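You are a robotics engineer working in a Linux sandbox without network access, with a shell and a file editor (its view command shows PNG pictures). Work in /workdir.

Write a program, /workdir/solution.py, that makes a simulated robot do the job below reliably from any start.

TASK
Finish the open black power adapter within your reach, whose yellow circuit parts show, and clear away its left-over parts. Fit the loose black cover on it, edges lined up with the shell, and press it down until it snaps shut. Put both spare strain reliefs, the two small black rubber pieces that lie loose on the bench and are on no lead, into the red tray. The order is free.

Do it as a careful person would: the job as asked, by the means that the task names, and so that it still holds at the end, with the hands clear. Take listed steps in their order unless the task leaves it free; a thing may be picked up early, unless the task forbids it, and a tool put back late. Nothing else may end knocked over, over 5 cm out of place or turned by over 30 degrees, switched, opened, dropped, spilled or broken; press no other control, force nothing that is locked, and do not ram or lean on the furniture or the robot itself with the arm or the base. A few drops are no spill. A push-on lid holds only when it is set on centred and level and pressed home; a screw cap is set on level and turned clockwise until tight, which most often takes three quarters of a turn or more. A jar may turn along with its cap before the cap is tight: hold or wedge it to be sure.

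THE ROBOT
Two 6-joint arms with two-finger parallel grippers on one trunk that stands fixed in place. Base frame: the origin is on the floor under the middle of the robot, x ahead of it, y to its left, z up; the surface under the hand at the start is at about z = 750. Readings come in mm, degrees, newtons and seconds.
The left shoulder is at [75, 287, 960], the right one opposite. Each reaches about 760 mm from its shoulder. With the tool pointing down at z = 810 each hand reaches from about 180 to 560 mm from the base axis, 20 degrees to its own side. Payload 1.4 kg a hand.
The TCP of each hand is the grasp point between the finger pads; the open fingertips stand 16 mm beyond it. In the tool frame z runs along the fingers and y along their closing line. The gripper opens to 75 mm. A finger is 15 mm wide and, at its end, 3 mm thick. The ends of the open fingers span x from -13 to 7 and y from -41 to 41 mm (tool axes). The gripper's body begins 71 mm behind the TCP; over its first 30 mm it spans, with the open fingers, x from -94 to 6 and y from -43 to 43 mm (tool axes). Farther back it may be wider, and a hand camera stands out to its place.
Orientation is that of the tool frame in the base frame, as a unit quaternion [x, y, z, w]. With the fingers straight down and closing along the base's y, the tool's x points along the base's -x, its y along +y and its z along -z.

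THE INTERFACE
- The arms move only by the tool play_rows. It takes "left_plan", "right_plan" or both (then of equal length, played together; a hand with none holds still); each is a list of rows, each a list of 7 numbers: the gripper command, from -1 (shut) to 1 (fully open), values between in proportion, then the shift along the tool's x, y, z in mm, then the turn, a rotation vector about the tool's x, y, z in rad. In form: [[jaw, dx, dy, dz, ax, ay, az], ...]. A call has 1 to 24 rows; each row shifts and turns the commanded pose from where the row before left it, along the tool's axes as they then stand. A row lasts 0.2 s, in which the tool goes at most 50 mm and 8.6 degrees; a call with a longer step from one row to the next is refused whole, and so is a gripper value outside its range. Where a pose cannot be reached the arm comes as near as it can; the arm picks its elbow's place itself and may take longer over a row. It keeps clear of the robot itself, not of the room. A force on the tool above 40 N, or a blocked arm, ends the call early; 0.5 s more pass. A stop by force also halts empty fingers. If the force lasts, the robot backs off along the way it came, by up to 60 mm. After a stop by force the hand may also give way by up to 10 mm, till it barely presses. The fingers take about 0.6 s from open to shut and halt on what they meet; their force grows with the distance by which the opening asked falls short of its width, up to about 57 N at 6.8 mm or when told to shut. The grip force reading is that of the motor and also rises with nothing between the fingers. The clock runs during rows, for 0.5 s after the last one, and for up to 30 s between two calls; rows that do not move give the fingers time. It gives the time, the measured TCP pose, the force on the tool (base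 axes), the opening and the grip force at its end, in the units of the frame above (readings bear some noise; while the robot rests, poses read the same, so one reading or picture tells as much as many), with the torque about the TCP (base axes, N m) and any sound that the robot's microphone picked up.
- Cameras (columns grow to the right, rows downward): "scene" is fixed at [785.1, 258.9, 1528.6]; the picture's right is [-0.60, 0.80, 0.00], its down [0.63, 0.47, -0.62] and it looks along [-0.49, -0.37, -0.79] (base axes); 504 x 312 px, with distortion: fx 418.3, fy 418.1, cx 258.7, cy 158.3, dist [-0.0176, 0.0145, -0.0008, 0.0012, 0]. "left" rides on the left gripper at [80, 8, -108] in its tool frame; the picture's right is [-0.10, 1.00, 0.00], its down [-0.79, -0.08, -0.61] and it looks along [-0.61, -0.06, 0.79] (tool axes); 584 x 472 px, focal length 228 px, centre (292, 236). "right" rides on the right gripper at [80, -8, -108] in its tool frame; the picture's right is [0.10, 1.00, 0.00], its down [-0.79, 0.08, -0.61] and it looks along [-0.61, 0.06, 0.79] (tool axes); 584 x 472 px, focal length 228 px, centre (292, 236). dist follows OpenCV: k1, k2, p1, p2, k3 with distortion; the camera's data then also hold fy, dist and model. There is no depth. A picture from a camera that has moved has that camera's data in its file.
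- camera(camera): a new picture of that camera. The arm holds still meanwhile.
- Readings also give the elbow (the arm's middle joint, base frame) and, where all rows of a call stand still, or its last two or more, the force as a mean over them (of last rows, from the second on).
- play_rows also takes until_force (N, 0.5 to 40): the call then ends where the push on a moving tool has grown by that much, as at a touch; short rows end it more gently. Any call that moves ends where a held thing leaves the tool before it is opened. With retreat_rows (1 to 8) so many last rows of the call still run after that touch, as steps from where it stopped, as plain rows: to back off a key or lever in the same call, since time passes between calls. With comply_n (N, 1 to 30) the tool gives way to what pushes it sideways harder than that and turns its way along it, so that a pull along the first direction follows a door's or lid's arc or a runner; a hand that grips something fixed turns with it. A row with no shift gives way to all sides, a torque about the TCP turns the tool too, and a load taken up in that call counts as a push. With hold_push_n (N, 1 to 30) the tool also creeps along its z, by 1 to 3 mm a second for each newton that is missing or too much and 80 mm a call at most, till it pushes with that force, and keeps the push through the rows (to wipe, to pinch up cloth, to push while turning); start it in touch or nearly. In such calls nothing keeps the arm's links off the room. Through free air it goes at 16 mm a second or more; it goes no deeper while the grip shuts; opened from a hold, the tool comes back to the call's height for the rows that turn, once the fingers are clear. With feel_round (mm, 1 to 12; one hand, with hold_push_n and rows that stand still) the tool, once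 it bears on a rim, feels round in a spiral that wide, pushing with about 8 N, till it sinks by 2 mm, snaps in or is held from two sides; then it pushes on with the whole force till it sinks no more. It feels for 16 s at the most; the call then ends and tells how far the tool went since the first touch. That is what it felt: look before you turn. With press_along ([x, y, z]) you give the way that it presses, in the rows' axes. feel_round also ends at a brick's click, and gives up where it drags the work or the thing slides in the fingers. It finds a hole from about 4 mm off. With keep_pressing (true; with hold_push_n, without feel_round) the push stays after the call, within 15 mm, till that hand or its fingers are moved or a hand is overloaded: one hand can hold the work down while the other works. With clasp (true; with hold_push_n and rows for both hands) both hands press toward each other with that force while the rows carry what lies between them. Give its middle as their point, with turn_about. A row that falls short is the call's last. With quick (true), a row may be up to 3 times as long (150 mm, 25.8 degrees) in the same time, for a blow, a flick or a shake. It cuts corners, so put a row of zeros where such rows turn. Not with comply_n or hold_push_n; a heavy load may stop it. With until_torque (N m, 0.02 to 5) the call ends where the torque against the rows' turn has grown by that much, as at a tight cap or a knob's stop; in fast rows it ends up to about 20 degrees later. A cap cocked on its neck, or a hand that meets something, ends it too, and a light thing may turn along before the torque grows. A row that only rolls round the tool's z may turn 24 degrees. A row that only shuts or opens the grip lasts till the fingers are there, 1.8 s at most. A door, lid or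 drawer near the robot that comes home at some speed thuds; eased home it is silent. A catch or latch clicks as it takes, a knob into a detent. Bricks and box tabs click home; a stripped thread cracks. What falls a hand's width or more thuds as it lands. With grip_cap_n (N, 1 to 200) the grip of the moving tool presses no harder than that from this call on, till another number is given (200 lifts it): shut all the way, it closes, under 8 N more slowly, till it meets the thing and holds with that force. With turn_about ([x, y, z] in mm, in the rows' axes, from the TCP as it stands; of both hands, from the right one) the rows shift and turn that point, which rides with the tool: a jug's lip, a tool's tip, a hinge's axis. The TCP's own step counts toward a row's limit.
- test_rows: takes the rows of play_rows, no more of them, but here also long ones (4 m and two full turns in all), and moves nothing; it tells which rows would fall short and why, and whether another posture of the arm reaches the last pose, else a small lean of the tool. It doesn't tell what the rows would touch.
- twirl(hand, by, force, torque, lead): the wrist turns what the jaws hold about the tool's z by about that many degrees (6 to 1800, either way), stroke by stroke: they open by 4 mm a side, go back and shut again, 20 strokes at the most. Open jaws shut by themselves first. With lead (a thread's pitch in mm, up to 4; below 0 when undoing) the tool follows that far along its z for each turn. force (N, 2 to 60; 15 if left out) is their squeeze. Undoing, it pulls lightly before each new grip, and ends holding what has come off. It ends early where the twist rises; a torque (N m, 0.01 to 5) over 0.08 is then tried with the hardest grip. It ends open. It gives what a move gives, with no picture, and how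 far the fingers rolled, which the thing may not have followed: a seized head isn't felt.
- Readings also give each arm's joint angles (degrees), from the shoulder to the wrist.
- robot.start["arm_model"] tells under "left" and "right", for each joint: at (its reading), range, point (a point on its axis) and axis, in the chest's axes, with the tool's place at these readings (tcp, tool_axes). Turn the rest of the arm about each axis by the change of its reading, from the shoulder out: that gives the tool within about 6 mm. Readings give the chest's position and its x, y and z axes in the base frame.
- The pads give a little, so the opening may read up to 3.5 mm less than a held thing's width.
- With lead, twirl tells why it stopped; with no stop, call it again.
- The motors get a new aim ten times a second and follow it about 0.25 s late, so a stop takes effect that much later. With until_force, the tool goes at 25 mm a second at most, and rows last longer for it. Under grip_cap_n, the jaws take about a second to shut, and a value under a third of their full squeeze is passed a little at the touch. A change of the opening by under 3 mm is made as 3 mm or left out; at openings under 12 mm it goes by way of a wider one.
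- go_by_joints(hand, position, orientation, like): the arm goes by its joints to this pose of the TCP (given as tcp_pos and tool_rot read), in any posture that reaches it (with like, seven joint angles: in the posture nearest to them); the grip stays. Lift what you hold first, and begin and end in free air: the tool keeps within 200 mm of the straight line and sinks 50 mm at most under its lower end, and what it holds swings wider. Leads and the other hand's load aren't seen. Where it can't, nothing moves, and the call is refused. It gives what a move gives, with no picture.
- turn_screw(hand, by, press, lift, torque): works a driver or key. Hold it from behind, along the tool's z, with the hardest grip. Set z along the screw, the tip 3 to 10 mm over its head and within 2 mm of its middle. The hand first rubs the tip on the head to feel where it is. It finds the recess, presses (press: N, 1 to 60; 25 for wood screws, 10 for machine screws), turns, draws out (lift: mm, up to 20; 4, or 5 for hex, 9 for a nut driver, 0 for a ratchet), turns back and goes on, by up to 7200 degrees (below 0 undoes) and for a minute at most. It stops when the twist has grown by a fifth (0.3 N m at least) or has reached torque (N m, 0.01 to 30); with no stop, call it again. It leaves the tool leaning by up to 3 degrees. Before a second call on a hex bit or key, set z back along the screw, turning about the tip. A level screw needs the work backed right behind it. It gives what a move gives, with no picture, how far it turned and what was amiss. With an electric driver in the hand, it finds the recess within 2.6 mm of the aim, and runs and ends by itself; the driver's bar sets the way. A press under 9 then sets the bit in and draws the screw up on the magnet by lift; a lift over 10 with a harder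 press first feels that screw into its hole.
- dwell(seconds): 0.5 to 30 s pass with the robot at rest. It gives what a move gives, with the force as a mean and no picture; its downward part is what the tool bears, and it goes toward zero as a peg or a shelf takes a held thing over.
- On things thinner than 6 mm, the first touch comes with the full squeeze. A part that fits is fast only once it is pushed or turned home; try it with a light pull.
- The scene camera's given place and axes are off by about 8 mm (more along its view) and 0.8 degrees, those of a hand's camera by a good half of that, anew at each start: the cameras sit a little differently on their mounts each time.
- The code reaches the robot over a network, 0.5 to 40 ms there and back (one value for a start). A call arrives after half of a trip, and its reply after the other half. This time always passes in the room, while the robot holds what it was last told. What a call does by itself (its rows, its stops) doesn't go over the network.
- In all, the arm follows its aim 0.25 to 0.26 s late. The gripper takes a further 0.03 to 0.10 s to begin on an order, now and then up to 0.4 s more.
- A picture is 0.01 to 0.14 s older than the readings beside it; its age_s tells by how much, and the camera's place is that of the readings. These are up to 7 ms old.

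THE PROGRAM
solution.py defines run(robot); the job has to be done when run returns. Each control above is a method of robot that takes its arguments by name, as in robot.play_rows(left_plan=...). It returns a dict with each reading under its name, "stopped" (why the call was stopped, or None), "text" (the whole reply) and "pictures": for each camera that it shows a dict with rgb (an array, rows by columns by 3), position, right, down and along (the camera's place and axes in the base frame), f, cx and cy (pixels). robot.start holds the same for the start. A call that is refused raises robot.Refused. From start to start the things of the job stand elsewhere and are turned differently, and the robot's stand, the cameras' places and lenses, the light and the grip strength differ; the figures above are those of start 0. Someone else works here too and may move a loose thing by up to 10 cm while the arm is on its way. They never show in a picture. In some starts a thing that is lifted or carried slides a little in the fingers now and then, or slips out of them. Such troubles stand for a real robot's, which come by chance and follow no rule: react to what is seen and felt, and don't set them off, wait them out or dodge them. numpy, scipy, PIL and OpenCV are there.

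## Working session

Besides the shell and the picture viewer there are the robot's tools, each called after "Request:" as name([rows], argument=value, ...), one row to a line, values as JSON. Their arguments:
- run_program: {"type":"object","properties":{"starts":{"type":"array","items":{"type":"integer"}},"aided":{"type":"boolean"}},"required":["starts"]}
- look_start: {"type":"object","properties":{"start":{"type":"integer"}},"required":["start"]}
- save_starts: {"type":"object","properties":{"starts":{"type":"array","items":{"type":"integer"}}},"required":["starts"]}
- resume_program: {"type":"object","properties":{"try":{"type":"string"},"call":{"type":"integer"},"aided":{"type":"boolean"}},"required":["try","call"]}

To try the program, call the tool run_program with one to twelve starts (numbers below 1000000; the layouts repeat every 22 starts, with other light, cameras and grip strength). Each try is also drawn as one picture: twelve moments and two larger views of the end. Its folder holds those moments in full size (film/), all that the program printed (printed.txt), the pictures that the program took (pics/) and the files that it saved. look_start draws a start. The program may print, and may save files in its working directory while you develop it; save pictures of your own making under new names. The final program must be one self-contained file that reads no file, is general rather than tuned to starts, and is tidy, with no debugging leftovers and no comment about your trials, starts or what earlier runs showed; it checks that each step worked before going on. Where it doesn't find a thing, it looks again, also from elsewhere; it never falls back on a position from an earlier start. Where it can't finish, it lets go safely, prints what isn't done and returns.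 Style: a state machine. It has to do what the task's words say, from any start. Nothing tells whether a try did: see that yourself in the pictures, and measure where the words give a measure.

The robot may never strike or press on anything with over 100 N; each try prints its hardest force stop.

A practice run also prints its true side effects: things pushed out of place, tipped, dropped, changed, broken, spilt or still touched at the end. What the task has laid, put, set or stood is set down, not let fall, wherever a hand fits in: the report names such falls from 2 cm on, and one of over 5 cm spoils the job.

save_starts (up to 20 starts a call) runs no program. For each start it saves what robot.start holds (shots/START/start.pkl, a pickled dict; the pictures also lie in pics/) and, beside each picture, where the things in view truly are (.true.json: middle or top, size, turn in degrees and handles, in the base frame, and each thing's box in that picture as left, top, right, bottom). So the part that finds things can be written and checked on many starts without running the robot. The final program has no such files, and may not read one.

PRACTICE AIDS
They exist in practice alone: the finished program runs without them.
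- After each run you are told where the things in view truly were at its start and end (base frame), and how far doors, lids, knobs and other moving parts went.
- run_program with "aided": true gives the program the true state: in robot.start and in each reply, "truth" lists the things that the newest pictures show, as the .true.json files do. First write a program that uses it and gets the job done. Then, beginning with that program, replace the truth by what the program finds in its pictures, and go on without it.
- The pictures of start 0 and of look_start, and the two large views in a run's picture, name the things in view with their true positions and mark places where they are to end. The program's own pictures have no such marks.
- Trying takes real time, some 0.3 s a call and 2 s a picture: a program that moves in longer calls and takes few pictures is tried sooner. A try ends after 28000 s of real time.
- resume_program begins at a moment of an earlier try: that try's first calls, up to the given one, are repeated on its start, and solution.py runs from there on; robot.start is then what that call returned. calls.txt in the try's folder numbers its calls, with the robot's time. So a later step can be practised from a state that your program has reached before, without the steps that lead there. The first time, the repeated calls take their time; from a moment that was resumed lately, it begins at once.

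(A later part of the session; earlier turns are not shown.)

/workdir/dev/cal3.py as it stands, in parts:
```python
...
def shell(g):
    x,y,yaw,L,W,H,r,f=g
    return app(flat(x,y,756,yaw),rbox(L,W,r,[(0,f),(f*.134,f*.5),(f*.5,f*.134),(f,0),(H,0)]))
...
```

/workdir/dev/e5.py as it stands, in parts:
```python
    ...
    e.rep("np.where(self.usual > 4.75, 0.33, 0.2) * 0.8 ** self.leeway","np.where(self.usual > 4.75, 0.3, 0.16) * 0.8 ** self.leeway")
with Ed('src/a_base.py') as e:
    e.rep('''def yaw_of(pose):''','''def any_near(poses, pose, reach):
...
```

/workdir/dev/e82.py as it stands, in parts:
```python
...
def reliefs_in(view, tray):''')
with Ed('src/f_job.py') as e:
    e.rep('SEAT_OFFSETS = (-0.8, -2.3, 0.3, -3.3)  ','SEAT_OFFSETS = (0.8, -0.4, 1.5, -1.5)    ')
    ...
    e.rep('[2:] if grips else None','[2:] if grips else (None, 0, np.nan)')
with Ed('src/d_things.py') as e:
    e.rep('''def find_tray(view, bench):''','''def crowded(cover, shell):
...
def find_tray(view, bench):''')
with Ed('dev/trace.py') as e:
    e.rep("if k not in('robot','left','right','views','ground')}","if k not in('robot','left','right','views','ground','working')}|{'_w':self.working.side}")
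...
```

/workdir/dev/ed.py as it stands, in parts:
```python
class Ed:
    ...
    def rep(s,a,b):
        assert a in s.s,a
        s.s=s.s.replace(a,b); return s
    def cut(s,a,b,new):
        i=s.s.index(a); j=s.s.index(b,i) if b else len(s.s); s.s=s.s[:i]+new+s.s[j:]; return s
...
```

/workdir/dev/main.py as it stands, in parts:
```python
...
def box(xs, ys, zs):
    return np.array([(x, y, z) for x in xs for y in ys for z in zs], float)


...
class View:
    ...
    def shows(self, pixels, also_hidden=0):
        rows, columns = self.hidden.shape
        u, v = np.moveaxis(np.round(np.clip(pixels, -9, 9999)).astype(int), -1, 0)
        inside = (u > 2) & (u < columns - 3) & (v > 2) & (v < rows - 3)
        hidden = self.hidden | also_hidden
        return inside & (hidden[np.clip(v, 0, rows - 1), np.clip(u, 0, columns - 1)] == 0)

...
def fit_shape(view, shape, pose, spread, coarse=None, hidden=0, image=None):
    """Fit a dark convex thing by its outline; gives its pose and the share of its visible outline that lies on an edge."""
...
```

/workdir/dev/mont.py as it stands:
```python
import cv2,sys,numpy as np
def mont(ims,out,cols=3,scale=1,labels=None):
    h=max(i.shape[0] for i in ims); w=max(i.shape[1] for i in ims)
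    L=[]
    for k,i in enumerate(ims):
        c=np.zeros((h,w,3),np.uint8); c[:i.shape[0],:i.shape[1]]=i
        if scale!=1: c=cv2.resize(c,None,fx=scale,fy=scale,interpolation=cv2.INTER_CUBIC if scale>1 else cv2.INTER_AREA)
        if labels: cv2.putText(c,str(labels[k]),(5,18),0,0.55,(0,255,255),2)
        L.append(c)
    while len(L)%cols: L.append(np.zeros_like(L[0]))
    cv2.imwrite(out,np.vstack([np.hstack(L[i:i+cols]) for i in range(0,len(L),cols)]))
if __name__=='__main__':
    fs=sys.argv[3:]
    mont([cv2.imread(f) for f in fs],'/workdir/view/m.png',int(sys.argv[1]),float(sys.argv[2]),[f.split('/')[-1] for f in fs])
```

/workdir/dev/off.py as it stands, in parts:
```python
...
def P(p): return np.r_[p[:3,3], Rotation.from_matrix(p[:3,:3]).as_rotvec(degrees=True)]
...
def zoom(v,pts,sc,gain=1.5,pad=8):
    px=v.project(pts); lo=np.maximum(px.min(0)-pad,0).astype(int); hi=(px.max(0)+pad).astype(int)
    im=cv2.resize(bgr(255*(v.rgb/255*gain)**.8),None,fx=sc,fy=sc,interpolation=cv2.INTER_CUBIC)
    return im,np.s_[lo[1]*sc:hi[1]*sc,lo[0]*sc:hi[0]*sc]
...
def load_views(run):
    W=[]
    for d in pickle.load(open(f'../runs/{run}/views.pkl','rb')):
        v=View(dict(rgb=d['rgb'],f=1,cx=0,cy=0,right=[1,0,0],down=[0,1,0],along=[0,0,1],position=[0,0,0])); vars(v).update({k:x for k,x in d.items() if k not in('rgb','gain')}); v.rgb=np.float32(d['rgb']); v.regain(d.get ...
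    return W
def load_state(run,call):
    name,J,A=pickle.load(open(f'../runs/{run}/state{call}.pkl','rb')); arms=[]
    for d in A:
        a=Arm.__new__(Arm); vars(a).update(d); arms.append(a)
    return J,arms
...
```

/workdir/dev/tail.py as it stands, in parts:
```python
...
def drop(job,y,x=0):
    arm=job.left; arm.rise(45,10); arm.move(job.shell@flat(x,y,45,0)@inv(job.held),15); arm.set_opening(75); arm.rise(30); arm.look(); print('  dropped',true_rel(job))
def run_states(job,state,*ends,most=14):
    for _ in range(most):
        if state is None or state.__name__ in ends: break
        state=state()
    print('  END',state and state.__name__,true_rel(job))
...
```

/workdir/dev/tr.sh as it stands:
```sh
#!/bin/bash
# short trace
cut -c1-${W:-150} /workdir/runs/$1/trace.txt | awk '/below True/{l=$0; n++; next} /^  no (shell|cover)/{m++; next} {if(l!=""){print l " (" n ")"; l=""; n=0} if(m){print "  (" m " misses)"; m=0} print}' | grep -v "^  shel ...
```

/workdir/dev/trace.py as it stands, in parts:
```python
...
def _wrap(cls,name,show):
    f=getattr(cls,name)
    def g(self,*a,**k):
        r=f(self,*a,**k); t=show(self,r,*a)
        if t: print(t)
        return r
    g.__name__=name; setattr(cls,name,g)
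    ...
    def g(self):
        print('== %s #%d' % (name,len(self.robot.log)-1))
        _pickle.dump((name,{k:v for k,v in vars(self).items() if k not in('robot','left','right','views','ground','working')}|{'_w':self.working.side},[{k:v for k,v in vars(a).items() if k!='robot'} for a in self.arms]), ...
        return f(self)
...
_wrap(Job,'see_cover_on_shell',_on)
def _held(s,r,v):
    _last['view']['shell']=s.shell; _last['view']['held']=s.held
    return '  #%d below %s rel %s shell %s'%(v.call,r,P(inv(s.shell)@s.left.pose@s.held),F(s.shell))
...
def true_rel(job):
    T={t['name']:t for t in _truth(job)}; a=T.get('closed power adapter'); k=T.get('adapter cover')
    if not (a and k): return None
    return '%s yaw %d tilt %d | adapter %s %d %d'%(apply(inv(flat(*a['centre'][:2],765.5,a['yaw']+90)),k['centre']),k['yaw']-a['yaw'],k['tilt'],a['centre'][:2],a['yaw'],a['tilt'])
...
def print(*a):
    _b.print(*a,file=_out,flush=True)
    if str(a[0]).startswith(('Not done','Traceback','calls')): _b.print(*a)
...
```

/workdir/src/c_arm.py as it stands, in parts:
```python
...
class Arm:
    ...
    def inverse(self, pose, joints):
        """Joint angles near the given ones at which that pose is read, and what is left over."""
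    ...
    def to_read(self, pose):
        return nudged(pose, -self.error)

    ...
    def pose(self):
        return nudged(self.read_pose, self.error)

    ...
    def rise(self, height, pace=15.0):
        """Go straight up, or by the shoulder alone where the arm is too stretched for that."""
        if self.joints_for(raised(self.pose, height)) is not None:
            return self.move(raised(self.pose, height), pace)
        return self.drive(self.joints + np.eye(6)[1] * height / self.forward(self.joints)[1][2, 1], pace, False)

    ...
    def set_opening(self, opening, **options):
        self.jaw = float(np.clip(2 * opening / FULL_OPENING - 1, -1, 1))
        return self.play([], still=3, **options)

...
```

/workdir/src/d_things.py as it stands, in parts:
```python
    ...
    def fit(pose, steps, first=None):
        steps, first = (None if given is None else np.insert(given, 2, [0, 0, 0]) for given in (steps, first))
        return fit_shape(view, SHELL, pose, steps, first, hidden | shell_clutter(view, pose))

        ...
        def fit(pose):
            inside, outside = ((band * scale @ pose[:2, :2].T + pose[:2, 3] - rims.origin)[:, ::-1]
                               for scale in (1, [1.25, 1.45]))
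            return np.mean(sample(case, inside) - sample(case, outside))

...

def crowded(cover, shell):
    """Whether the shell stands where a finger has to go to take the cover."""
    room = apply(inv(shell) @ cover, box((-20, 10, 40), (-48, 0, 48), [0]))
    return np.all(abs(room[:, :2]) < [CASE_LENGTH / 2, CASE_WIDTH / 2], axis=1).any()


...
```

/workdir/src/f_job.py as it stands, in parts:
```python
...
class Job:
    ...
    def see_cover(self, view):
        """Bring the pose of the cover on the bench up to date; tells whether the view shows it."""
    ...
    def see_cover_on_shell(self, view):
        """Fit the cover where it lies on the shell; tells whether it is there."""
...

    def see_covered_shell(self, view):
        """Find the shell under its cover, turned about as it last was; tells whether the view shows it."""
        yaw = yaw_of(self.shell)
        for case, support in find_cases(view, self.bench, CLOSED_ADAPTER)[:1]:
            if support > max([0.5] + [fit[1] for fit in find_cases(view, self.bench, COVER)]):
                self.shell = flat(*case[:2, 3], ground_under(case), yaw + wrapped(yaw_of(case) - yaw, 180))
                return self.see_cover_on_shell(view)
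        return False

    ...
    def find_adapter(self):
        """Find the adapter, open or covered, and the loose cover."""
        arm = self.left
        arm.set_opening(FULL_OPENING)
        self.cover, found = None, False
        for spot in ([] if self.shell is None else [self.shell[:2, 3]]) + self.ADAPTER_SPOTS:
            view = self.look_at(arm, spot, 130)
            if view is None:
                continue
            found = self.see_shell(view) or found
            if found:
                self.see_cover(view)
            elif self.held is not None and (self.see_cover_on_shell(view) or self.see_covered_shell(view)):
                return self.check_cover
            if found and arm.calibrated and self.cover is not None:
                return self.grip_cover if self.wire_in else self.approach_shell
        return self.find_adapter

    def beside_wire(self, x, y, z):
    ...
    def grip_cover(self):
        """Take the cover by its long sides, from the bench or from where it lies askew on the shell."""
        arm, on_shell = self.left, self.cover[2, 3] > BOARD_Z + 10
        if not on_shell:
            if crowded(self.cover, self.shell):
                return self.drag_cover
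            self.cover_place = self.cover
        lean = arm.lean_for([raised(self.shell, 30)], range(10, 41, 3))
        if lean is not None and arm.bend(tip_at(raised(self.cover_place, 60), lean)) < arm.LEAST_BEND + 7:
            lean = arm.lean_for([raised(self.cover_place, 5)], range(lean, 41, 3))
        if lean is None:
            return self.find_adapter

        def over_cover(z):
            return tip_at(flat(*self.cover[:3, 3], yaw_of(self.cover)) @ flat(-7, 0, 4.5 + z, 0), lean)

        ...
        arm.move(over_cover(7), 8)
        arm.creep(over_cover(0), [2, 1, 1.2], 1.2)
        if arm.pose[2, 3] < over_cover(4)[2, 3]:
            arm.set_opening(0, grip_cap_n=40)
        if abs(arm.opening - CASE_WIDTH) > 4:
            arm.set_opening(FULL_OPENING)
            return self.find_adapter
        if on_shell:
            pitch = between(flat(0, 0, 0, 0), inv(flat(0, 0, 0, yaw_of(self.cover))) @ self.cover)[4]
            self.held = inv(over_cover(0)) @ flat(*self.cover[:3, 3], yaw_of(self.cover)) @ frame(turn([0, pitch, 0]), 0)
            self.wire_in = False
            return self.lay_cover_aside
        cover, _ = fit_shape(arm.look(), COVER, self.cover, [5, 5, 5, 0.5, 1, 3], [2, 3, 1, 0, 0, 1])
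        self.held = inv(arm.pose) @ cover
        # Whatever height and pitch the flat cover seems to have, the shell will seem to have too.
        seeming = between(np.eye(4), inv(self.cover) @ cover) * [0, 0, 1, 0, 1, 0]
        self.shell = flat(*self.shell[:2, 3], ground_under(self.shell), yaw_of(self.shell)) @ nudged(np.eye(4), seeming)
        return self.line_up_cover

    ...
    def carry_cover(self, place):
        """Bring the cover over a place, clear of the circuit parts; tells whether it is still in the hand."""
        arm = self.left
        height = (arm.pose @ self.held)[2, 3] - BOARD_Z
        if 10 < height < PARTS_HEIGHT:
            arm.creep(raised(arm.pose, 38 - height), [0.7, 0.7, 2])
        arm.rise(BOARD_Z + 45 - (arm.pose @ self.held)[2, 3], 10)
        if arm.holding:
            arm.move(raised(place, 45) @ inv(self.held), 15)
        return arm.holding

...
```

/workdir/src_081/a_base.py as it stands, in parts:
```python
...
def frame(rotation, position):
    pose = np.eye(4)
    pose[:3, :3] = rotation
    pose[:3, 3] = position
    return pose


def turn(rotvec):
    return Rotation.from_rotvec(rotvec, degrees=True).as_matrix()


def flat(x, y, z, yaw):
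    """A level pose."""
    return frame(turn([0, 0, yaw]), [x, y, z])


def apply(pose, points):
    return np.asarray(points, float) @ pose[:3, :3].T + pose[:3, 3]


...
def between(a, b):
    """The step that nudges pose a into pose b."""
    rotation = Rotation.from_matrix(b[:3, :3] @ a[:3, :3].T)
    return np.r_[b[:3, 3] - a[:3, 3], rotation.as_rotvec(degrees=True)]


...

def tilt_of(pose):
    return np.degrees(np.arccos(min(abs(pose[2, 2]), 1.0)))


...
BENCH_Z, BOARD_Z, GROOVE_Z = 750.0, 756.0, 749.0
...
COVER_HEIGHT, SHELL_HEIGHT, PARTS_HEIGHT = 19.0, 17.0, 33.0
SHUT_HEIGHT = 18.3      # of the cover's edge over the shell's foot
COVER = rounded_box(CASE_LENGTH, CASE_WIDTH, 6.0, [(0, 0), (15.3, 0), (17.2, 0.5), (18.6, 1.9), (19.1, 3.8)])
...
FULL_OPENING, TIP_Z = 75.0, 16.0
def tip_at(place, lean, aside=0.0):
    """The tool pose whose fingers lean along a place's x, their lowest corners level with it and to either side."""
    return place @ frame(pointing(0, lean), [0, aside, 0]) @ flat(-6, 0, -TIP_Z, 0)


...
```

Request:
resume_program(try="081_start256", call=68, aided=true)

```text
start 256: the program ran to its end; ended at 158 s after 91 calls; force stops 0; side effects: none; picture: runs/087_start256/film.png
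truly, at the start (base frame, mm): closed power adapter middle [489.0, -57.0, 772.0], turned -133.0 degrees; spare strain relief middle [292.0, -112.0, 754.0], turned -8.0 degrees; red reject tray middle [656.0, -150.0, 775.0], turned -133.0 degrees; spare strain relief middle [440.0, -171.0, 760.0], turned -17.0 degrees; white rag middle [220.0, -202.0, 762.0], its own corners [[306.0, -182.0, 760.0], [252.0, -208.0, 753.0], [191.0, -297.0, 758.0], [138.0, -111.0, 742.0]], 49% lying open; output lead middle [420.0, 28.0, 756.0]; strain relief middle [435.0, -29.0, 773.0], turned -133.0 degrees; coiled lead middle [471.0, 109.0, 755.0], turned 47.0 degrees; plug lead middle [496.0, 155.0, 752.0]; adapter cover middle [559.0, 7.0, 765.0], turned -135.0 degrees; white rag middle [366.0, -435.0, 764.0], its own corners [[446.0, -399.0, 755.0], [386.0, -423.0, 751.0], [265.0, -494.0, 753.0], [365.0, -313.0, 751.0]], 40% lying open; barrel plug middle [547.0, 189.0, 755.0], turned -135.0 degrees
truly, at the end (base frame, mm): closed power adapter middle [489.0, -57.0, 772.0], turned -133.0 degrees; spare strain relief middle [292.0, -112.0, 754.0], turned -8.0 degrees; red reject tray middle [656.0, -150.0, 775.0], turned -133.0 degrees; spare strain relief middle [440.0, -171.0, 760.0], turned -17.0 degrees; adapter cover middle [520.0, -21.0, 785.0], turned 98.0 degrees; coiled lead middle [471.0, 109.0, 755.0], turned 47.0 degrees; plug lead middle [496.0, 155.0, 752.0]; barrel plug middle [547.0, 189.0, 755.0], turned -135.0 degrees; strain relief middle [436.0, -30.0, 773.0], turned -133.0 degrees; output lead middle [420.0, 28.0, 756.0]; white rag middle [220.0, -202.0, 762.0], its own corners [[306.0, -182.0, 760.0], [252.0, -208.0, 753.0], [191.0, -297.0, 758.0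], [138.0, -111.0, 742.0]], 49% lying open; white rag middle [366.0, -435.0, 764.0], its own corners [[446.0, -399.0, 755.0], [386.0, -423.0, 751.0], [265.0, -494.0, 753.0], [365.0, -313.0, 751.0]], 40% lying open; aluminium profile middle [707.0, -311.0, 770.0], turned -133.0 degrees; yellow earth lead middle [959.0, -109.0, 880.0]
calls 92 pictures 37
```

Request:
resume_program(try="081_start256", call=68, aided=true)

```text
start 256: the program ran to its end; ended at 76 s after 12 calls; force stops 0; side effects: none; picture: runs/088_start256/film.png
truly, at the start (base frame, mm): closed power adapter middle [489.0, -57.0, 772.0], turned -133.0 degrees; spare strain relief middle [292.0, -112.0, 754.0], turned -8.0 degrees; red reject tray middle [656.0, -150.0, 775.0], turned -133.0 degrees; spare strain relief middle [440.0, -171.0, 760.0], turned -17.0 degrees; white rag middle [220.0, -202.0, 762.0], its own corners [[306.0, -182.0, 760.0], [252.0, -208.0, 753.0], [191.0, -297.0, 758.0], [138.0, -111.0, 742.0]], 49% lying open; output lead middle [420.0, 28.0, 756.0]; strain relief middle [435.0, -29.0, 773.0], turned -133.0 degrees; coiled lead middle [471.0, 109.0, 755.0], turned 47.0 degrees; plug lead middle [496.0, 155.0, 752.0]; adapter cover middle [559.0, 7.0, 765.0], turned -135.0 degrees; white rag middle [366.0, -435.0, 764.0], its own corners [[446.0, -399.0, 755.0], [386.0, -423.0, 751.0], [265.0, -494.0, 753.0], [365.0, -313.0, 751.0]], 40% lying open; barrel plug middle [547.0, 189.0, 755.0], turned -135.0 degrees
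truly, at the end (base frame, mm): closed power adapter middle [489.0, -57.0, 772.0], turned -133.0 degrees; spare strain relief middle [292.0, -112.0, 754.0], turned -8.0 degrees; red reject tray middle [656.0, -150.0, 775.0], turned -133.0 degrees; spare strain relief middle [440.0, -171.0, 760.0], turned -17.0 degrees; coiled lead middle [471.0, 109.0, 755.0], turned 47.0 degrees; plug lead middle [496.0, 155.0, 752.0]; output lead middle [420.0, 28.0, 756.0]; adapter cover middle [502.0, -32.0, 781.0], turned -128.0 degrees; strain relief middle [435.0, -30.0, 773.0], turned -133.0 degrees; barrel plug middle [547.0, 189.0, 755.0], turned -135.0 degrees; white rag middle [220.0, -202.0, 762.0], its own corners [[306.0, -182.0, 760.0], [252.0, -208.0, 753.0], [191.0, -297.0, 758.0], [138.0, -111.0, 742.0]], 49% lying open; white rag middle [366.0, -435.0, 764.0], its own corners [[446.0, -399.0, 755.0], [386.0, -423.0, 751.0], [265.0, -494.0, 753.0], [365.0, -313.0, 751.0]], 40% lying open
calls 13 pictures 4
```

```bash
cd /workdir; for r in 085 086 087 088; do W=150 dev/tr.sh $(ls runs | grep ^$r) 70; done
```

```text
EXP 081_start262 job.right.park(); job.look_at(arm,job.shell[:2,3],130); job.see_cover_on_shell(arm.look()); press2(job,4,0,(10,20,25,29))
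resumed at 273 find_relief
  #5 on shell [ 0.  -0.  19.9 -0.4 -1.1 -0. ] truth [-0.   0.  19.5] yaw 0 tilt 0 | adapter [456.0, 47.0] -133 0
  feel True tip z 793.6
  touch 4 0 []
  push 10 True F [-1.2 -0.5  8.8] [] [-0.   0.  19.5] yaw 0 tilt 0 | adapter [456.0, 47.0] -133 0
  push 20 True F [-2.1 -1.  18. ] [] [-0.   0.  19.5] yaw 0 tilt 0 | adapter [456.0, 47.0] -133 0
  push 25 True F [-2.5 -0.4 22.3] [] [-0.   0.  19.5] yaw 0 tilt 0 | adapter [456.0, 47.0] -133 0
  push 29 True F [-2.3 -0.3 27. ] [] [-0.   0.  19.5] yaw 0 tilt 0 | adapter [456.0, 47.0] -133 0
   []
  #33 on shell [ 0.  -0.  18.8  0.2 -1.4  0. ] truth [-0.   0.  19.5] yaw 0 tilt 0 | adapter [456.0, 47.0] -133 0
calls 34 pictures 3
EXP 081_start256 drop(job,44); run_states(job,job.find_adapter,'line_up_cover','square_cover',most=4)
resumed at 68 line_up_cover
  dropped [-0.8 38.9 15.5] yaw -7 tilt 34 | adapter [489.0, -57.0] -133 0
== find_adapter #5
  (16 misses)
== find_adapter #27
  (16 misses)
== find_adapter #48
  (16 misses)
== find_adapter #68
  (16 misses)
  END find_adapter [-0.8 38.9 15.5] yaw -7 tilt 34 | adapter [489.0, -57.0] -133 0
calls 90 pictures 37
EXP 081_start256 drop(job,28); run_states(job,job.find_adapter,'line_up_cover','square_cover',most=4)
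resumed at 68 line_up_cover
  dropped [-1.9 47.5 19.5] yaw 231 tilt 90 | adapter [489.0, -57.0] -133 0
== find_adapter #5
  (15 misses)
== find_adapter #27
  (15 misses)
== find_adapter #48
  (15 misses)
== find_adapter #69
  (15 misses)
  END find_adapter [-1.9 47.5 19.5] yaw 231 tilt 90 | adapter [489.0, -57.0] -133 0
calls 92 pictures 37
EXP 081_start256 drop(job,14); run_states(job,job.find_adapter,'line_up_cover','square_cover',most=4)
resumed at 68 line_up_cover
  dropped [-7.5 27.1 15.5] yaw 5 tilt 34 | adapter [489.0, -57.0] -133 0
== find_adapter #5
  (1 misses)
  #9 on shell None truth [-7.5 27.1 15.5] yaw 5 tilt 34 | adapter [489.0, -57.0] -133 0
  (1 misses)
  #11 on shell [ 0.   0.  16.4 -0.   0.2  0. ] truth [-7.5 27.1 15.5] yaw 5 tilt 34 | adapter [489.0, -57.0] -133 0
== check_cover #11
  #12 on shell [ 5.4 -5.1  6.9  0.3  3.3 -2.2] truth [-7.5 27.1 15.5] yaw 5 tilt 34 | adapter [489.0, -57.0] -133 0
  END square_cover [-7.5 27.1 15.5] yaw 5 tilt 34 | adapter [489.0, -57.0] -133 0
calls 13 pictures 4
```

```bash
cd /workdir/dev; cat > t83.py <<'E'
from off import *
ims=[];lab=[]
for run in ('086_start256','087_start256','088_start256'):
    W=load_views(run)
    for v in W[:3]:
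        im,sl=zoom(v,box((-80,50),(-160,-10),(756,800)),2,1.4,2); ims.append(im[sl]); lab.append('%s %d'%(run[:3],v.call)); 
    print([(v.call,P(v.tool)[:3]) for v in W[:3]])
mont(ims,'../view/m.png',3,0.9,lab)
E
python t83.py
```

```text
[(5, array([-35.5, -65.9, 842. ])), (9, array([ -75.8, -113.9,  873.9])), (11, array([-133.8,   -8.5,  881.4]))]
[(5, array([-34.6, -81.5, 845.8])), (9, array([ -73. , -114.9,  874.4])), (11, array([-134.8,   -8.4,  881.5]))]
[(5, array([-34. , -95.7, 843.1])), (9, array([ -73.4, -113.6,  875. ])), (11, array([-134.5,   -7.7,  881.6]))]
```

View /workdir/view/m.png

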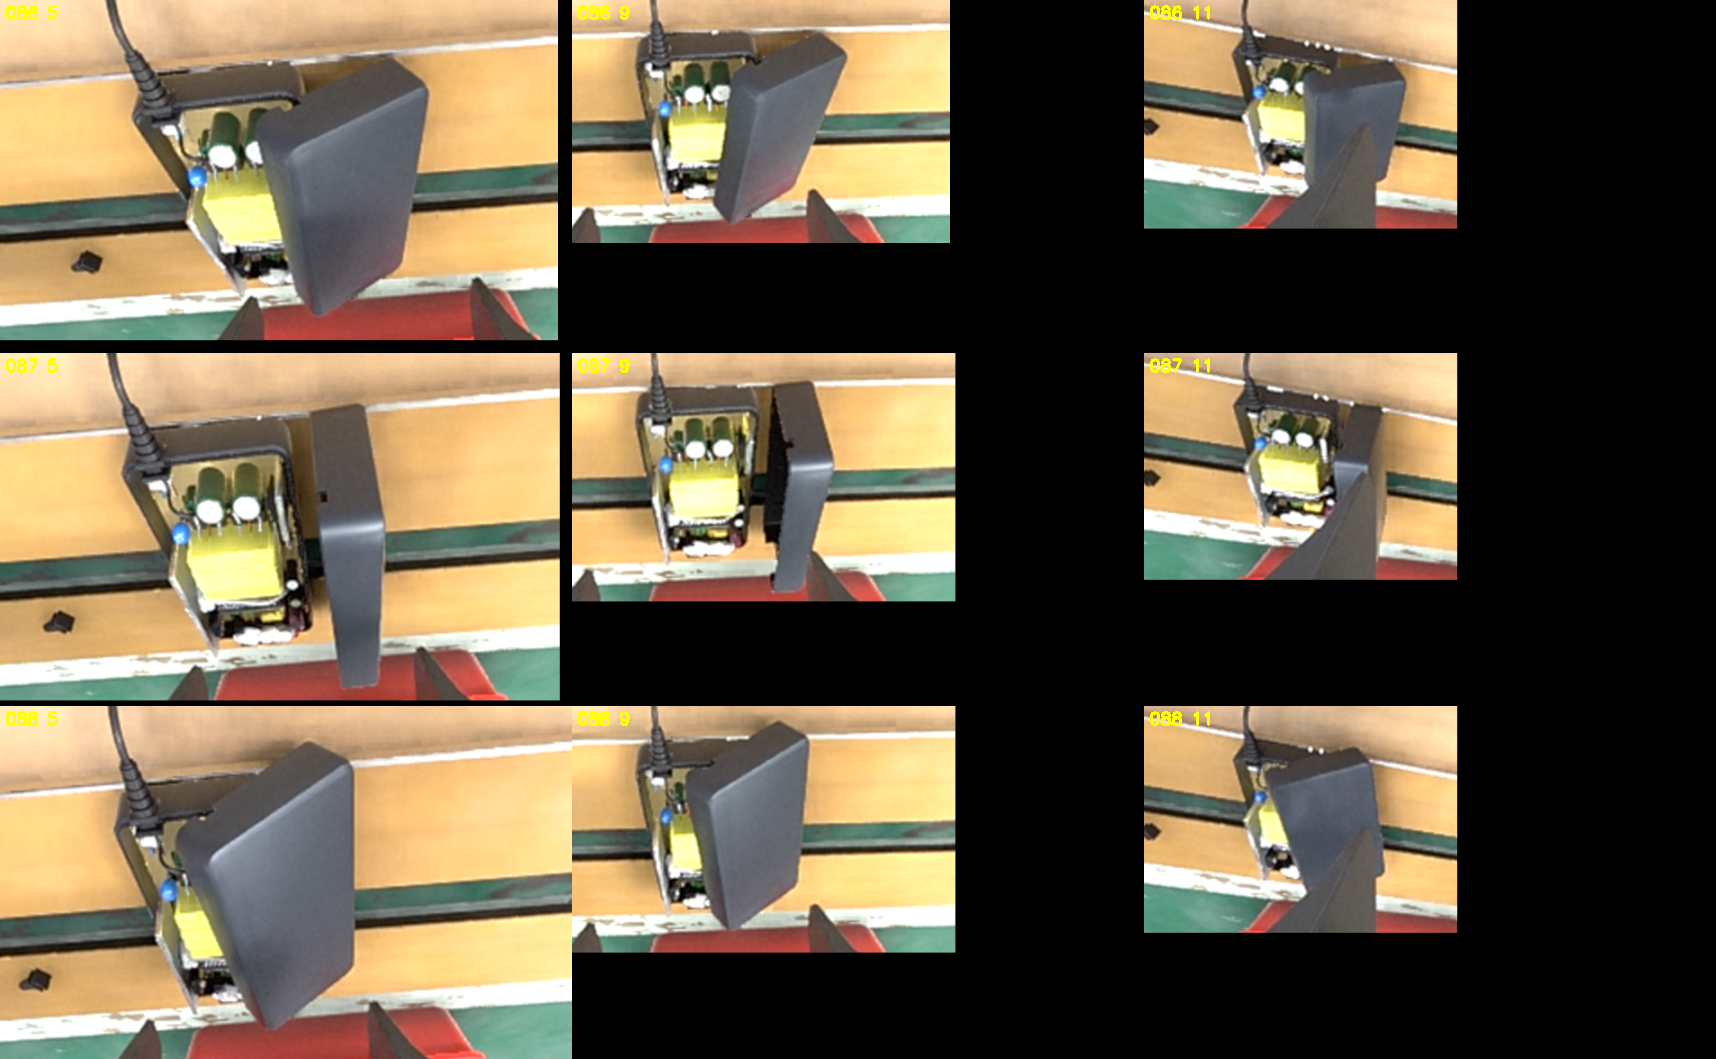

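```bash
cd /workdir/dev; cat > e83.py <<'E'
from ed import Ed
with Ed('src/f_job.py') as e:
    e.rep('''    def see_covered_shell(self, view):''','''    def see_leaning_cover(self, view):
        """Look for a cover that has fallen with one long side on the shell; tells whether it shows."""
        cover, support = find_leaning_cover(view, self.shell)
        if view.placed and support > 0.62:
            self.cover = cover
        return view.placed and support > 0.62

    def see_covered_shell(self, view):''')
    e.rep('''                self.see_cover(view)
            elif self.held is not None and (self.see_cover_on_shell(view) or self.see_covered_shell(view)):
                return self.check_cover
''','''                self.see_cover(view)
            if self.cover is None and self.held is not None:
                if self.see_leaning_cover(view):
                    return self.grip_cover
                if not found and (self.see_cover_on_shell(view) or self.see_covered_shell(view)):
                    return self.check_cover
''')
    e.rep('''        arm, on_shell = self.left, self.cover[2, 3] > BOARD_Z + 10
''','''        arm, on_shell = self.left, self.cover[2, 3] > BOARD_Z + 5
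        leaning = abs(angles_of(self.cover)[2]) > LEANING
''')
    e.cut('''        def over_cover(z):''','''        arm.set_opening(FULL_OPENING)
        for go, z in ((arm.travel, 55)''','''        def as_gripped():
            """Shutting fingers level a cover that lies only a little aslant."""
            yaw, _, roll = angles_of(self.cover)
            return flat(*self.cover[:3, 3], yaw) @ frame(turn([roll * leaning, 0, 0]), 0)

        def over_cover(z):
            return tip_at(as_gripped() @ flat(-7, 0, (10 if leaning else 4.5) + z, 0), lean)

        see = self.see_leaning_cover if leaning else self.see_cover_on_shell if on_shell else self.see_cover
''')
    e.cut('''            pitch = between(flat(0, 0, 0, 0)''','''            self.wire_in = False''','''            self.held = inv(over_cover(0)) @ as_gripped() @ frame(turn([0, angles_of(self.cover)[1], 0]), 0)
''')
    e.rep('''        arm.rise(BOARD_Z + 45 - (arm.pose @ self.held)[2, 3], 10)
''','''        cover = arm.pose @ self.held
        arm.rise(BOARD_Z + 45 + tilt_of(cover) / 2 - cover[2, 3], 10)
''')
    e.rep('if 10 < height < PARTS_HEIGHT:','if 5 < height < PARTS_HEIGHT:')
with Ed('src/a_base.py') as e:
    e.rep('''def tilt_of(pose):''','''def angles_of(pose):
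    """Yaw, pitch and roll."""
    return Rotation.from_matrix(pose[:3, :3]).as_euler("ZYX", degrees=True)


def tilt_of(pose):''')
    e.rep('''SHUT_HEIGHT = 18.3''','''LEANING = 14.0          # a cover that is rolled by more than this has one side on the bench
SHUT_HEIGHT = 18.3''')
with Ed('src/d_things.py') as e:
    e.rep('''def crowded(cover, shell):''','''def find_leaning_cover(view, shell):
    """The pose of a cover with one long side on the bench and the other on the shell, and its support."""
    fits = [(None, 0.0)]
    for side, roll, y in box((1, -1), (20, 35), (20, 32, 44)):
        guess = shell @ frame(turn([-side * roll, 0, 0]), [0, side * y, roll / 2])
        cover, support = fit_shape(view, COVER, guess, [5, 5, 2, 4, 2, 4], [6, 5, 1.5, 4, 1, 6])
        if abs(angles_of(cover)[2]) > LEANING and abs(apply(cover, COVER)[:, 2].min() - shell[2, 3]) < 4:
            fits.append((cover, support))
    return max(fits, key=lambda fit: fit[1])


def crowded(cover, shell):''')
with Ed('dev/trace.py') as e:
    e.rep("def _held(s,r,v):","_wrap(Job,'see_leaning_cover',lambda s,r,v:r and '  #%d leaning %s truth %s'%(v.call,P(inv(s.shell)@s.cover),true_rel(s)))\ndef _held(s,r,v):")
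E
python e83.py; ./build.sh tail.py; cat > t84.py <<'E'
from off import *
for run,call,sel in (('086_start256',5,None),('087_start256',5,None),('088_start256',5,None),('082_start259',0,None),('081_start259',120,(120,151,190,213,273,325,357,885,942,965,1164,1212))):
    J,_=load_state(run,call); out=[]
    for v in [v for v in load_views(run) if sel is None or v.call in sel][:12 if sel else 5]:
        sh=getattr(v,'shell',None); sh=J['shell'] if sh is None or run[:3]=='088' else sh
        t=time.time(); c,s=find_leaning_cover(v,sh); out.append('%d %.2f %s'%(v.call,s,np.int32(P(inv(sh)@c)) if s>0.55 else ''))
    print(run,' | '.join(out),'%.1fs'%(time.time()-t))
E
python t84.py
```

```text
1968 solution.py
086_start256 5 0.75 [  1  33  16 -33   0  -5] | 9 0.84 [  0  34  16 -33   0  -5] | 11 0.70 [ -3  38  23 -43  -1  -6] | 13 0.73 [  1  41  15 -34   0  -5] | 15 0.86 [  0  37  15 -34   0  -5] 0.8s
087_start256 5 0.16  | 9 0.36  | 11 0.52  | 13 0.54  | 15 0.18  0.8s
088_start256 5 0.72 [ -4  21  16 -34  -2   5] | 9 0.77 [ -3  20  15 -33  -3   5] | 11 0.76 [ -3  24  14 -33  -2   5] | 12 0.77 [ -3  24  14 -34  -3   5] 0.6s
082_start259 4 0.37  | 33 0.49  | 37 0.28  | 39 0.29  | 53 0.25  1.1s
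081_start259 120 0.25  | 151 0.29  | 190 0.13  | 213 0.27  | 273 0.38  | 325 0.42  | 357 0.39  | 885 0.28  | 942 0.28  | 965 0.22  | 1164 0.26  | 1212 0.35  1.3s
```

```bash
cd /workdir/dev; cat > queue.txt <<'E'
081_start256 drop(job,44); run_states(job,job.find_adapter,'tuck_wire',most=6)
081_start256 drop(job,14); run_states(job,job.find_adapter,'tuck_wire',most=6)
081_start256 drop(job,6,3); run_states(job,job.find_adapter,'tuck_wire','check_tray',most=8)
E
```

```text
(no output)
```

Request:
resume_program(try="081_start256", call=68, aided=true)

```text
start 256: the program ran to its end; ended at 199 s after 95 calls; force stops 0; side effects: none; picture: runs/089_start256/film.png
truly, at the start (base frame, mm): closed power adapter middle [489.0, -57.0, 772.0], turned -133.0 degrees; spare strain relief middle [292.0, -112.0, 754.0], turned -8.0 degrees; red reject tray middle [656.0, -150.0, 775.0], turned -133.0 degrees; spare strain relief middle [440.0, -171.0, 760.0], turned -17.0 degrees; white rag middle [220.0, -202.0, 762.0], its own corners [[306.0, -182.0, 760.0], [252.0, -208.0, 753.0], [191.0, -297.0, 758.0], [138.0, -111.0, 742.0]], 49% lying open; output lead middle [420.0, 28.0, 756.0]; strain relief middle [435.0, -29.0, 773.0], turned -133.0 degrees; coiled lead middle [471.0, 109.0, 755.0], turned 47.0 degrees; plug lead middle [496.0, 155.0, 752.0]; adapter cover middle [559.0, 7.0, 765.0], turned -135.0 degrees; white rag middle [366.0, -435.0, 764.0], its own corners [[446.0, -399.0, 755.0], [386.0, -423.0, 751.0], [265.0, -494.0, 753.0], [365.0, -313.0, 751.0]], 40% lying open; barrel plug middle [547.0, 189.0, 755.0], turned -135.0 degrees
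truly, at the end (base frame, mm): closed power adapter middle [489.0, -57.0, 772.0], turned -133.0 degrees; spare strain relief middle [292.0, -112.0, 754.0], turned -8.0 degrees; red reject tray middle [656.0, -150.0, 775.0], turned -133.0 degrees; spare strain relief middle [440.0, -171.0, 760.0], turned -17.0 degrees; adapter cover middle [521.0, -32.0, 780.0], turned -142.0 degrees; coiled lead middle [471.0, 109.0, 755.0], turned 47.0 degrees; plug lead middle [496.0, 155.0, 752.0]; strain relief middle [435.0, -30.0, 773.0], turned -133.0 degrees; barrel plug middle [547.0, 189.0, 755.0], turned -135.0 degrees; output lead middle [420.0, 28.0, 756.0]; white rag middle [220.0, -202.0, 762.0], its own corners [[306.0, -182.0, 760.0], [252.0, -208.0, 753.0], [191.0, -297.0, 758.0], [138.0, -111.0, 742.0]], 49% lying open; white rag middle [366.0, -435.0, 764.0], its own corners [[446.0, -399.0, 755.0], [386.0, -423.0, 751.0], [265.0, -494.0, 753.0], [365.0, -313.0, 751.0]], 40% lying open; aluminium profile middle [707.0, -311.0, 770.0], turned -133.0 degrees; yellow earth lead middle [959.0, -109.0, 880.0]
calls 96 pictures 38
```

Request:
resume_program(try="081_start256", call=68, aided=true)

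```text
start 256: the program ran to its end; ended at 133 s after 74 calls; force stops 0; side effects: none; picture: runs/090_start256/film.png
truly, at the start (base frame, mm): closed power adapter middle [489.0, -57.0, 772.0], turned -133.0 degrees; spare strain relief middle [292.0, -112.0, 754.0], turned -8.0 degrees; red reject tray middle [656.0, -150.0, 775.0], turned -133.0 degrees; spare strain relief middle [440.0, -171.0, 760.0], turned -17.0 degrees; white rag middle [220.0, -202.0, 762.0], its own corners [[306.0, -182.0, 760.0], [252.0, -208.0, 753.0], [191.0, -297.0, 758.0], [138.0, -111.0, 742.0]], 49% lying open; output lead middle [420.0, 28.0, 756.0]; strain relief middle [435.0, -29.0, 773.0], turned -133.0 degrees; coiled lead middle [471.0, 109.0, 755.0], turned 47.0 degrees; plug lead middle [496.0, 155.0, 752.0]; adapter cover middle [559.0, 7.0, 765.0], turned -135.0 degrees; white rag middle [366.0, -435.0, 764.0], its own corners [[446.0, -399.0, 755.0], [386.0, -423.0, 751.0], [265.0, -494.0, 753.0], [365.0, -313.0, 751.0]], 40% lying open; barrel plug middle [547.0, 189.0, 755.0], turned -135.0 degrees
truly, at the end (base frame, mm): closed power adapter middle [489.0, -57.0, 772.0], turned -133.0 degrees; spare strain relief middle [292.0, -112.0, 754.0], turned -8.0 degrees; red reject tray middle [656.0, -150.0, 775.0], turned -133.0 degrees; spare strain relief middle [440.0, -171.0, 760.0], turned -17.0 degrees; output wire middle [453.0, -41.0, 776.0]; strain relief middle [435.0, -30.0, 773.0], turned -133.0 degrees; output lead middle [420.0, 28.0, 756.0]; adapter cover middle [562.0, 3.0, 765.0], turned -136.0 degrees; coiled lead middle [471.0, 109.0, 755.0], turned 47.0 degrees; plug lead middle [496.0, 155.0, 752.0];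 white rag middle [220.0, -202.0, 762.0], its own corners [[306.0, -182.0, 760.0], [252.0, -208.0, 753.0], [191.0, -297.0, 758.0], [138.0, -111.0, 742.0]], 49% lying open; barrel plug middle [547.0, 189.0, 755.0], turned -135.0 degrees; white rag middle [366.0, -435.0, 764.0], its own corners [[446.0, -399.0, 755.0], [386.0, -423.0, 751.0], [265.0, -494.0, 753.0], [365.0, -313.0, 751.0]], 40% lying open; aluminium profile middle [707.0, -311.0, 770.0], turned -133.0 degrees
calls 75 pictures 6
```

Request:
resume_program(try="081_start256", call=68, aided=true)

```text
start 256: the program ran to its end; ended at 94 s after 28 calls; force stops 0; side effects: none; picture: runs/091_start256/film.png
truly, at the start (base frame, mm): closed power adapter middle [489.0, -57.0, 772.0], turned -133.0 degrees; spare strain relief middle [292.0, -112.0, 754.0], turned -8.0 degrees; red reject tray middle [656.0, -150.0, 775.0], turned -133.0 degrees; spare strain relief middle [440.0, -171.0, 760.0], turned -17.0 degrees; white rag middle [220.0, -202.0, 762.0], its own corners [[306.0, -182.0, 760.0], [252.0, -208.0, 753.0], [191.0, -297.0, 758.0], [138.0, -111.0, 742.0]], 49% lying open; output lead middle [420.0, 28.0, 756.0]; strain relief middle [435.0, -29.0, 773.0], turned -133.0 degrees; coiled lead middle [471.0, 109.0, 755.0], turned 47.0 degrees; plug lead middle [496.0, 155.0, 752.0]; adapter cover middle [559.0, 7.0, 765.0], turned -135.0 degrees; white rag middle [366.0, -435.0, 764.0], its own corners [[446.0, -399.0, 755.0], [386.0, -423.0, 751.0], [265.0, -494.0, 753.0], [365.0, -313.0, 751.0]], 40% lying open; barrel plug middle [547.0, 189.0, 755.0], turned -135.0 degrees
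truly, at the end (base frame, mm): closed power adapter middle [489.0, -57.0, 772.0], turned -133.0 degrees; spare strain relief middle [292.0, -112.0, 754.0], turned -8.0 degrees; red reject tray middle [656.0, -150.0, 775.0], turned -133.0 degrees; spare strain relief middle [440.0, -171.0, 760.0], turned -17.0 degrees; strain relief middle [435.0, -30.0, 773.0], turned -133.0 degrees; adapter cover middle [492.0, -45.0, 784.0], turned -133.0 degrees; output lead middle [420.0, 28.0, 756.0]; coiled lead middle [471.0, 109.0, 755.0], turned 47.0 degrees; plug lead middle [496.0, 155.0, 752.0]; white rag middle [220.0, -202.0, 762.0], its own corners [[306.0, -182.0, 760.0], [252.0, -208.0, 753.0], [191.0, -297.0, 758.0], [138.0, -111.0, 742.0]], 49% lying open; barrel plug middle [547.0, 189.0, 755.0], turned -135.0 degrees; white rag middle [366.0, -435.0, 764.0], its own corners [[446.0, -399.0, 755.0], [386.0, -423.0, 751.0], [265.0, -494.0, 753.0], [365.0, -313.0, 751.0]], 40% lying open; aluminium profile middle [707.0, -311.0, 770.0], turned -133.0 degrees
calls 29 pictures 9
```

```bash
cd /workdir; for r in 089 090 091; do W=140 dev/tr.sh $(ls runs | grep ^$r) 70 | grep -v "seeming\|resumed"; done
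```

```text
EXP 081_start256 drop(job,44); run_states(job,job.find_adapter,'tuck_wire',most=6)
  dropped [ 6.4 40.1 14.5] yaw -9 tilt 35 | adapter [489.0, -57.0] -133 0
== find_adapter #5
  (1 misses)
== grip_cover #9
== find_adapter #10
  (17 misses)
== find_adapter #32
  (17 misses)
== find_adapter #53
  (17 misses)
== find_adapter #74
  (17 misses)
  END find_adapter [ 6.4 40.1 14.5] yaw -9 tilt 35 | adapter [489.0, -57.0] -133 0
calls 96 pictures 38
EXP 081_start256 drop(job,14); run_states(job,job.find_adapter,'tuck_wire',most=6)
  dropped [-4.8 25.6 15.5] yaw 7 tilt 36 | adapter [489.0, -57.0] -133 0
== find_adapter #5
  (1 misses)
== grip_cover #9
  creep failed [ 4.1 -2.  -1.4  0.1 -0.8 -0.6] F-2.0
  grip 57.1
== lay_cover_aside #35
  feel True tip z 767.1
== find_adapter #66
== approach_shell #70
  END tuck_wire [12.5 93.7 -0.5] yaw -3 tilt 0 | adapter [489.0, -57.0] -133 0
calls 75 pictures 6
EXP 081_start256 drop(job,6,3); run_states(job,job.find_adapter,'tuck_wire','check_tray',most=8)
  dropped [-6.  10.8 18.5] yaw 0 tilt 15 | adapter [489.0, -57.0] -133 0
== find_adapter #5
  (1 misses)
  #9 on shell [ -3.7   6.9  18.8 -14.7  -5.4   0.8] truth [-6.  10.8 18.5] yaw 0 tilt 15 | adapter [489.0, -57.0] -133 0
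== check_cover #9
  #10 on shell [ -3.8   7.4  18.9 -14.1  -5.2   0.9] truth [-6.  10.8 18.5] yaw 0 tilt 15 | adapter [489.0, -57.0] -133 0
== grip_cover #10
== find_adapter #14
  (1 misses)
  #18 on shell [ -3.6   7.5  18.8 -14.6  -5.2   0.8] truth [-6.  10.8 18.5] yaw 0 tilt 15 | adapter [489.0, -57.0] -133 0
== check_cover #18
  #19 on shell [ -4.1   7.5  19.4 -14.8  -5.    0.8] truth [-6.  10.8 18.5] yaw 0 tilt 15 | adapter [489.0, -57.0] -133 0
== grip_cover #19
== find_adapter #23
  (1 misses)
  #27 on shell [ -4.1   7.4  19.2 -14.8  -5.1   0.9] truth [-6.  10.8 18.5] yaw 0 tilt 15 | adapter [489.0, -57.0] -133 0
== check_cover #27
  #28 on shell [ 0.   0.  18.2  1.4 -1.9  0. ] truth [-6.  10.8 18.5] yaw 0 tilt 15 | adapter [489.0, -57.0] -133 0
  END square_cover [-6.  10.8 18.5] yaw 0 tilt 15 | adapter [489.0, -57.0] -133 0
calls 29 pictures 9
```

```bash
cd /workdir/dev; cat > t85.py <<'E'
from off import *
run='089_start256'
J,arms=load_state(run,9); arm=arms[0]; c=J['cover']; print(P(inv(J['shell'])@c), P(J['shell']))
yaw,_,roll=angles_of(c); g=flat(*c[:3,3],yaw)@frame(turn([roll,0,0]),0)
for lean in range(0,41,8):
    p=tip_at(g@flat(-7,0,65,0),lean); print(lean,arm.inverse(arm.to_read(p),np.array([30.0,50,60,50,90,0])))
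print(arm.limits.T)
for v in load_views(run)[:8]:
    sh=v.shell if hasattr(v,'shell') else J['shell']
    c,s=find_leaning_cover(v,sh); print(v.call,P(sh),'%.2f'%s,c is not None and P(inv(sh)@c))
E
python t85.py
```

```text
[  7.8  37.1  14.2 -34.1   1.4  -8.5] [ -18.  -109.8  754.6   -0.     0.1    0.7]
0 (array([ 25.8, 113.4,  16. ,  88. ,  57. , -28.6]), np.float64(402.2677648249024))
8 (array([ 24.6, 105.7,  16. ,  88. ,  53.5, -25.3]), np.float64(369.8047682652595))
16 (array([ 23.4, 108.1,  16. ,  88. ,  50.1, -20.6]), np.float64(254.7607330717471))
24 (array([ 22.3, 102.2,  16. ,  88. ,  47.2, -15.7]), np.float64(212.8176595137254))
32 (array([ 21.3,  81.3,  16. ,  67.8,  44.8, -11.1]), np.float64(128.30418339657675))
40 (array([20.5, 62.6, 53.4, 32.4, 43.3, -3.8]), np.float64(0.003928354223393813))
[[-148.  -88.    2.  -88.    2. -118.]
 [ 173.  118.  175.   88.  178.  118.]]
5 [ -18.  -109.8  754.6   -0.     0.1    0.7] 0.78 [  6.6  36.7  15.8 -34.5   2.3  -7.7]
9 [ -18.  -109.8  754.6   -0.     0.1    0.7] 0.77 [  7.7  37.1  14.3 -34.1   1.5  -8.4]
13 [-36.2 -92.5 756.    0.    0.   80.3] 0.15 [  2.7  32.8  19.6 -34.4  -5.1  -4.2]
15 [-36.2 -92.5 756.    0.    0.   80.3] 0.23 [  5.6 -29.5  15.2  21.1  -3.2   2.1]
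17 [-36.2 -92.5 756.    0.    0.   80.3] 0.14 [  9.4 -45.3  12.7  17.9   8.6  -1.6]
19 [-36.2 -92.5 756.    0.    0.   80.3] 0.00 False
21 [-36.2 -92.5 756.    0.    0.   80.3] 0.35 [  6.1  13.5  19.9 -34.4   1.    6.3]
24 [-36.2 -92.5 756.    0.    0.   80.3] 0.00 False
```

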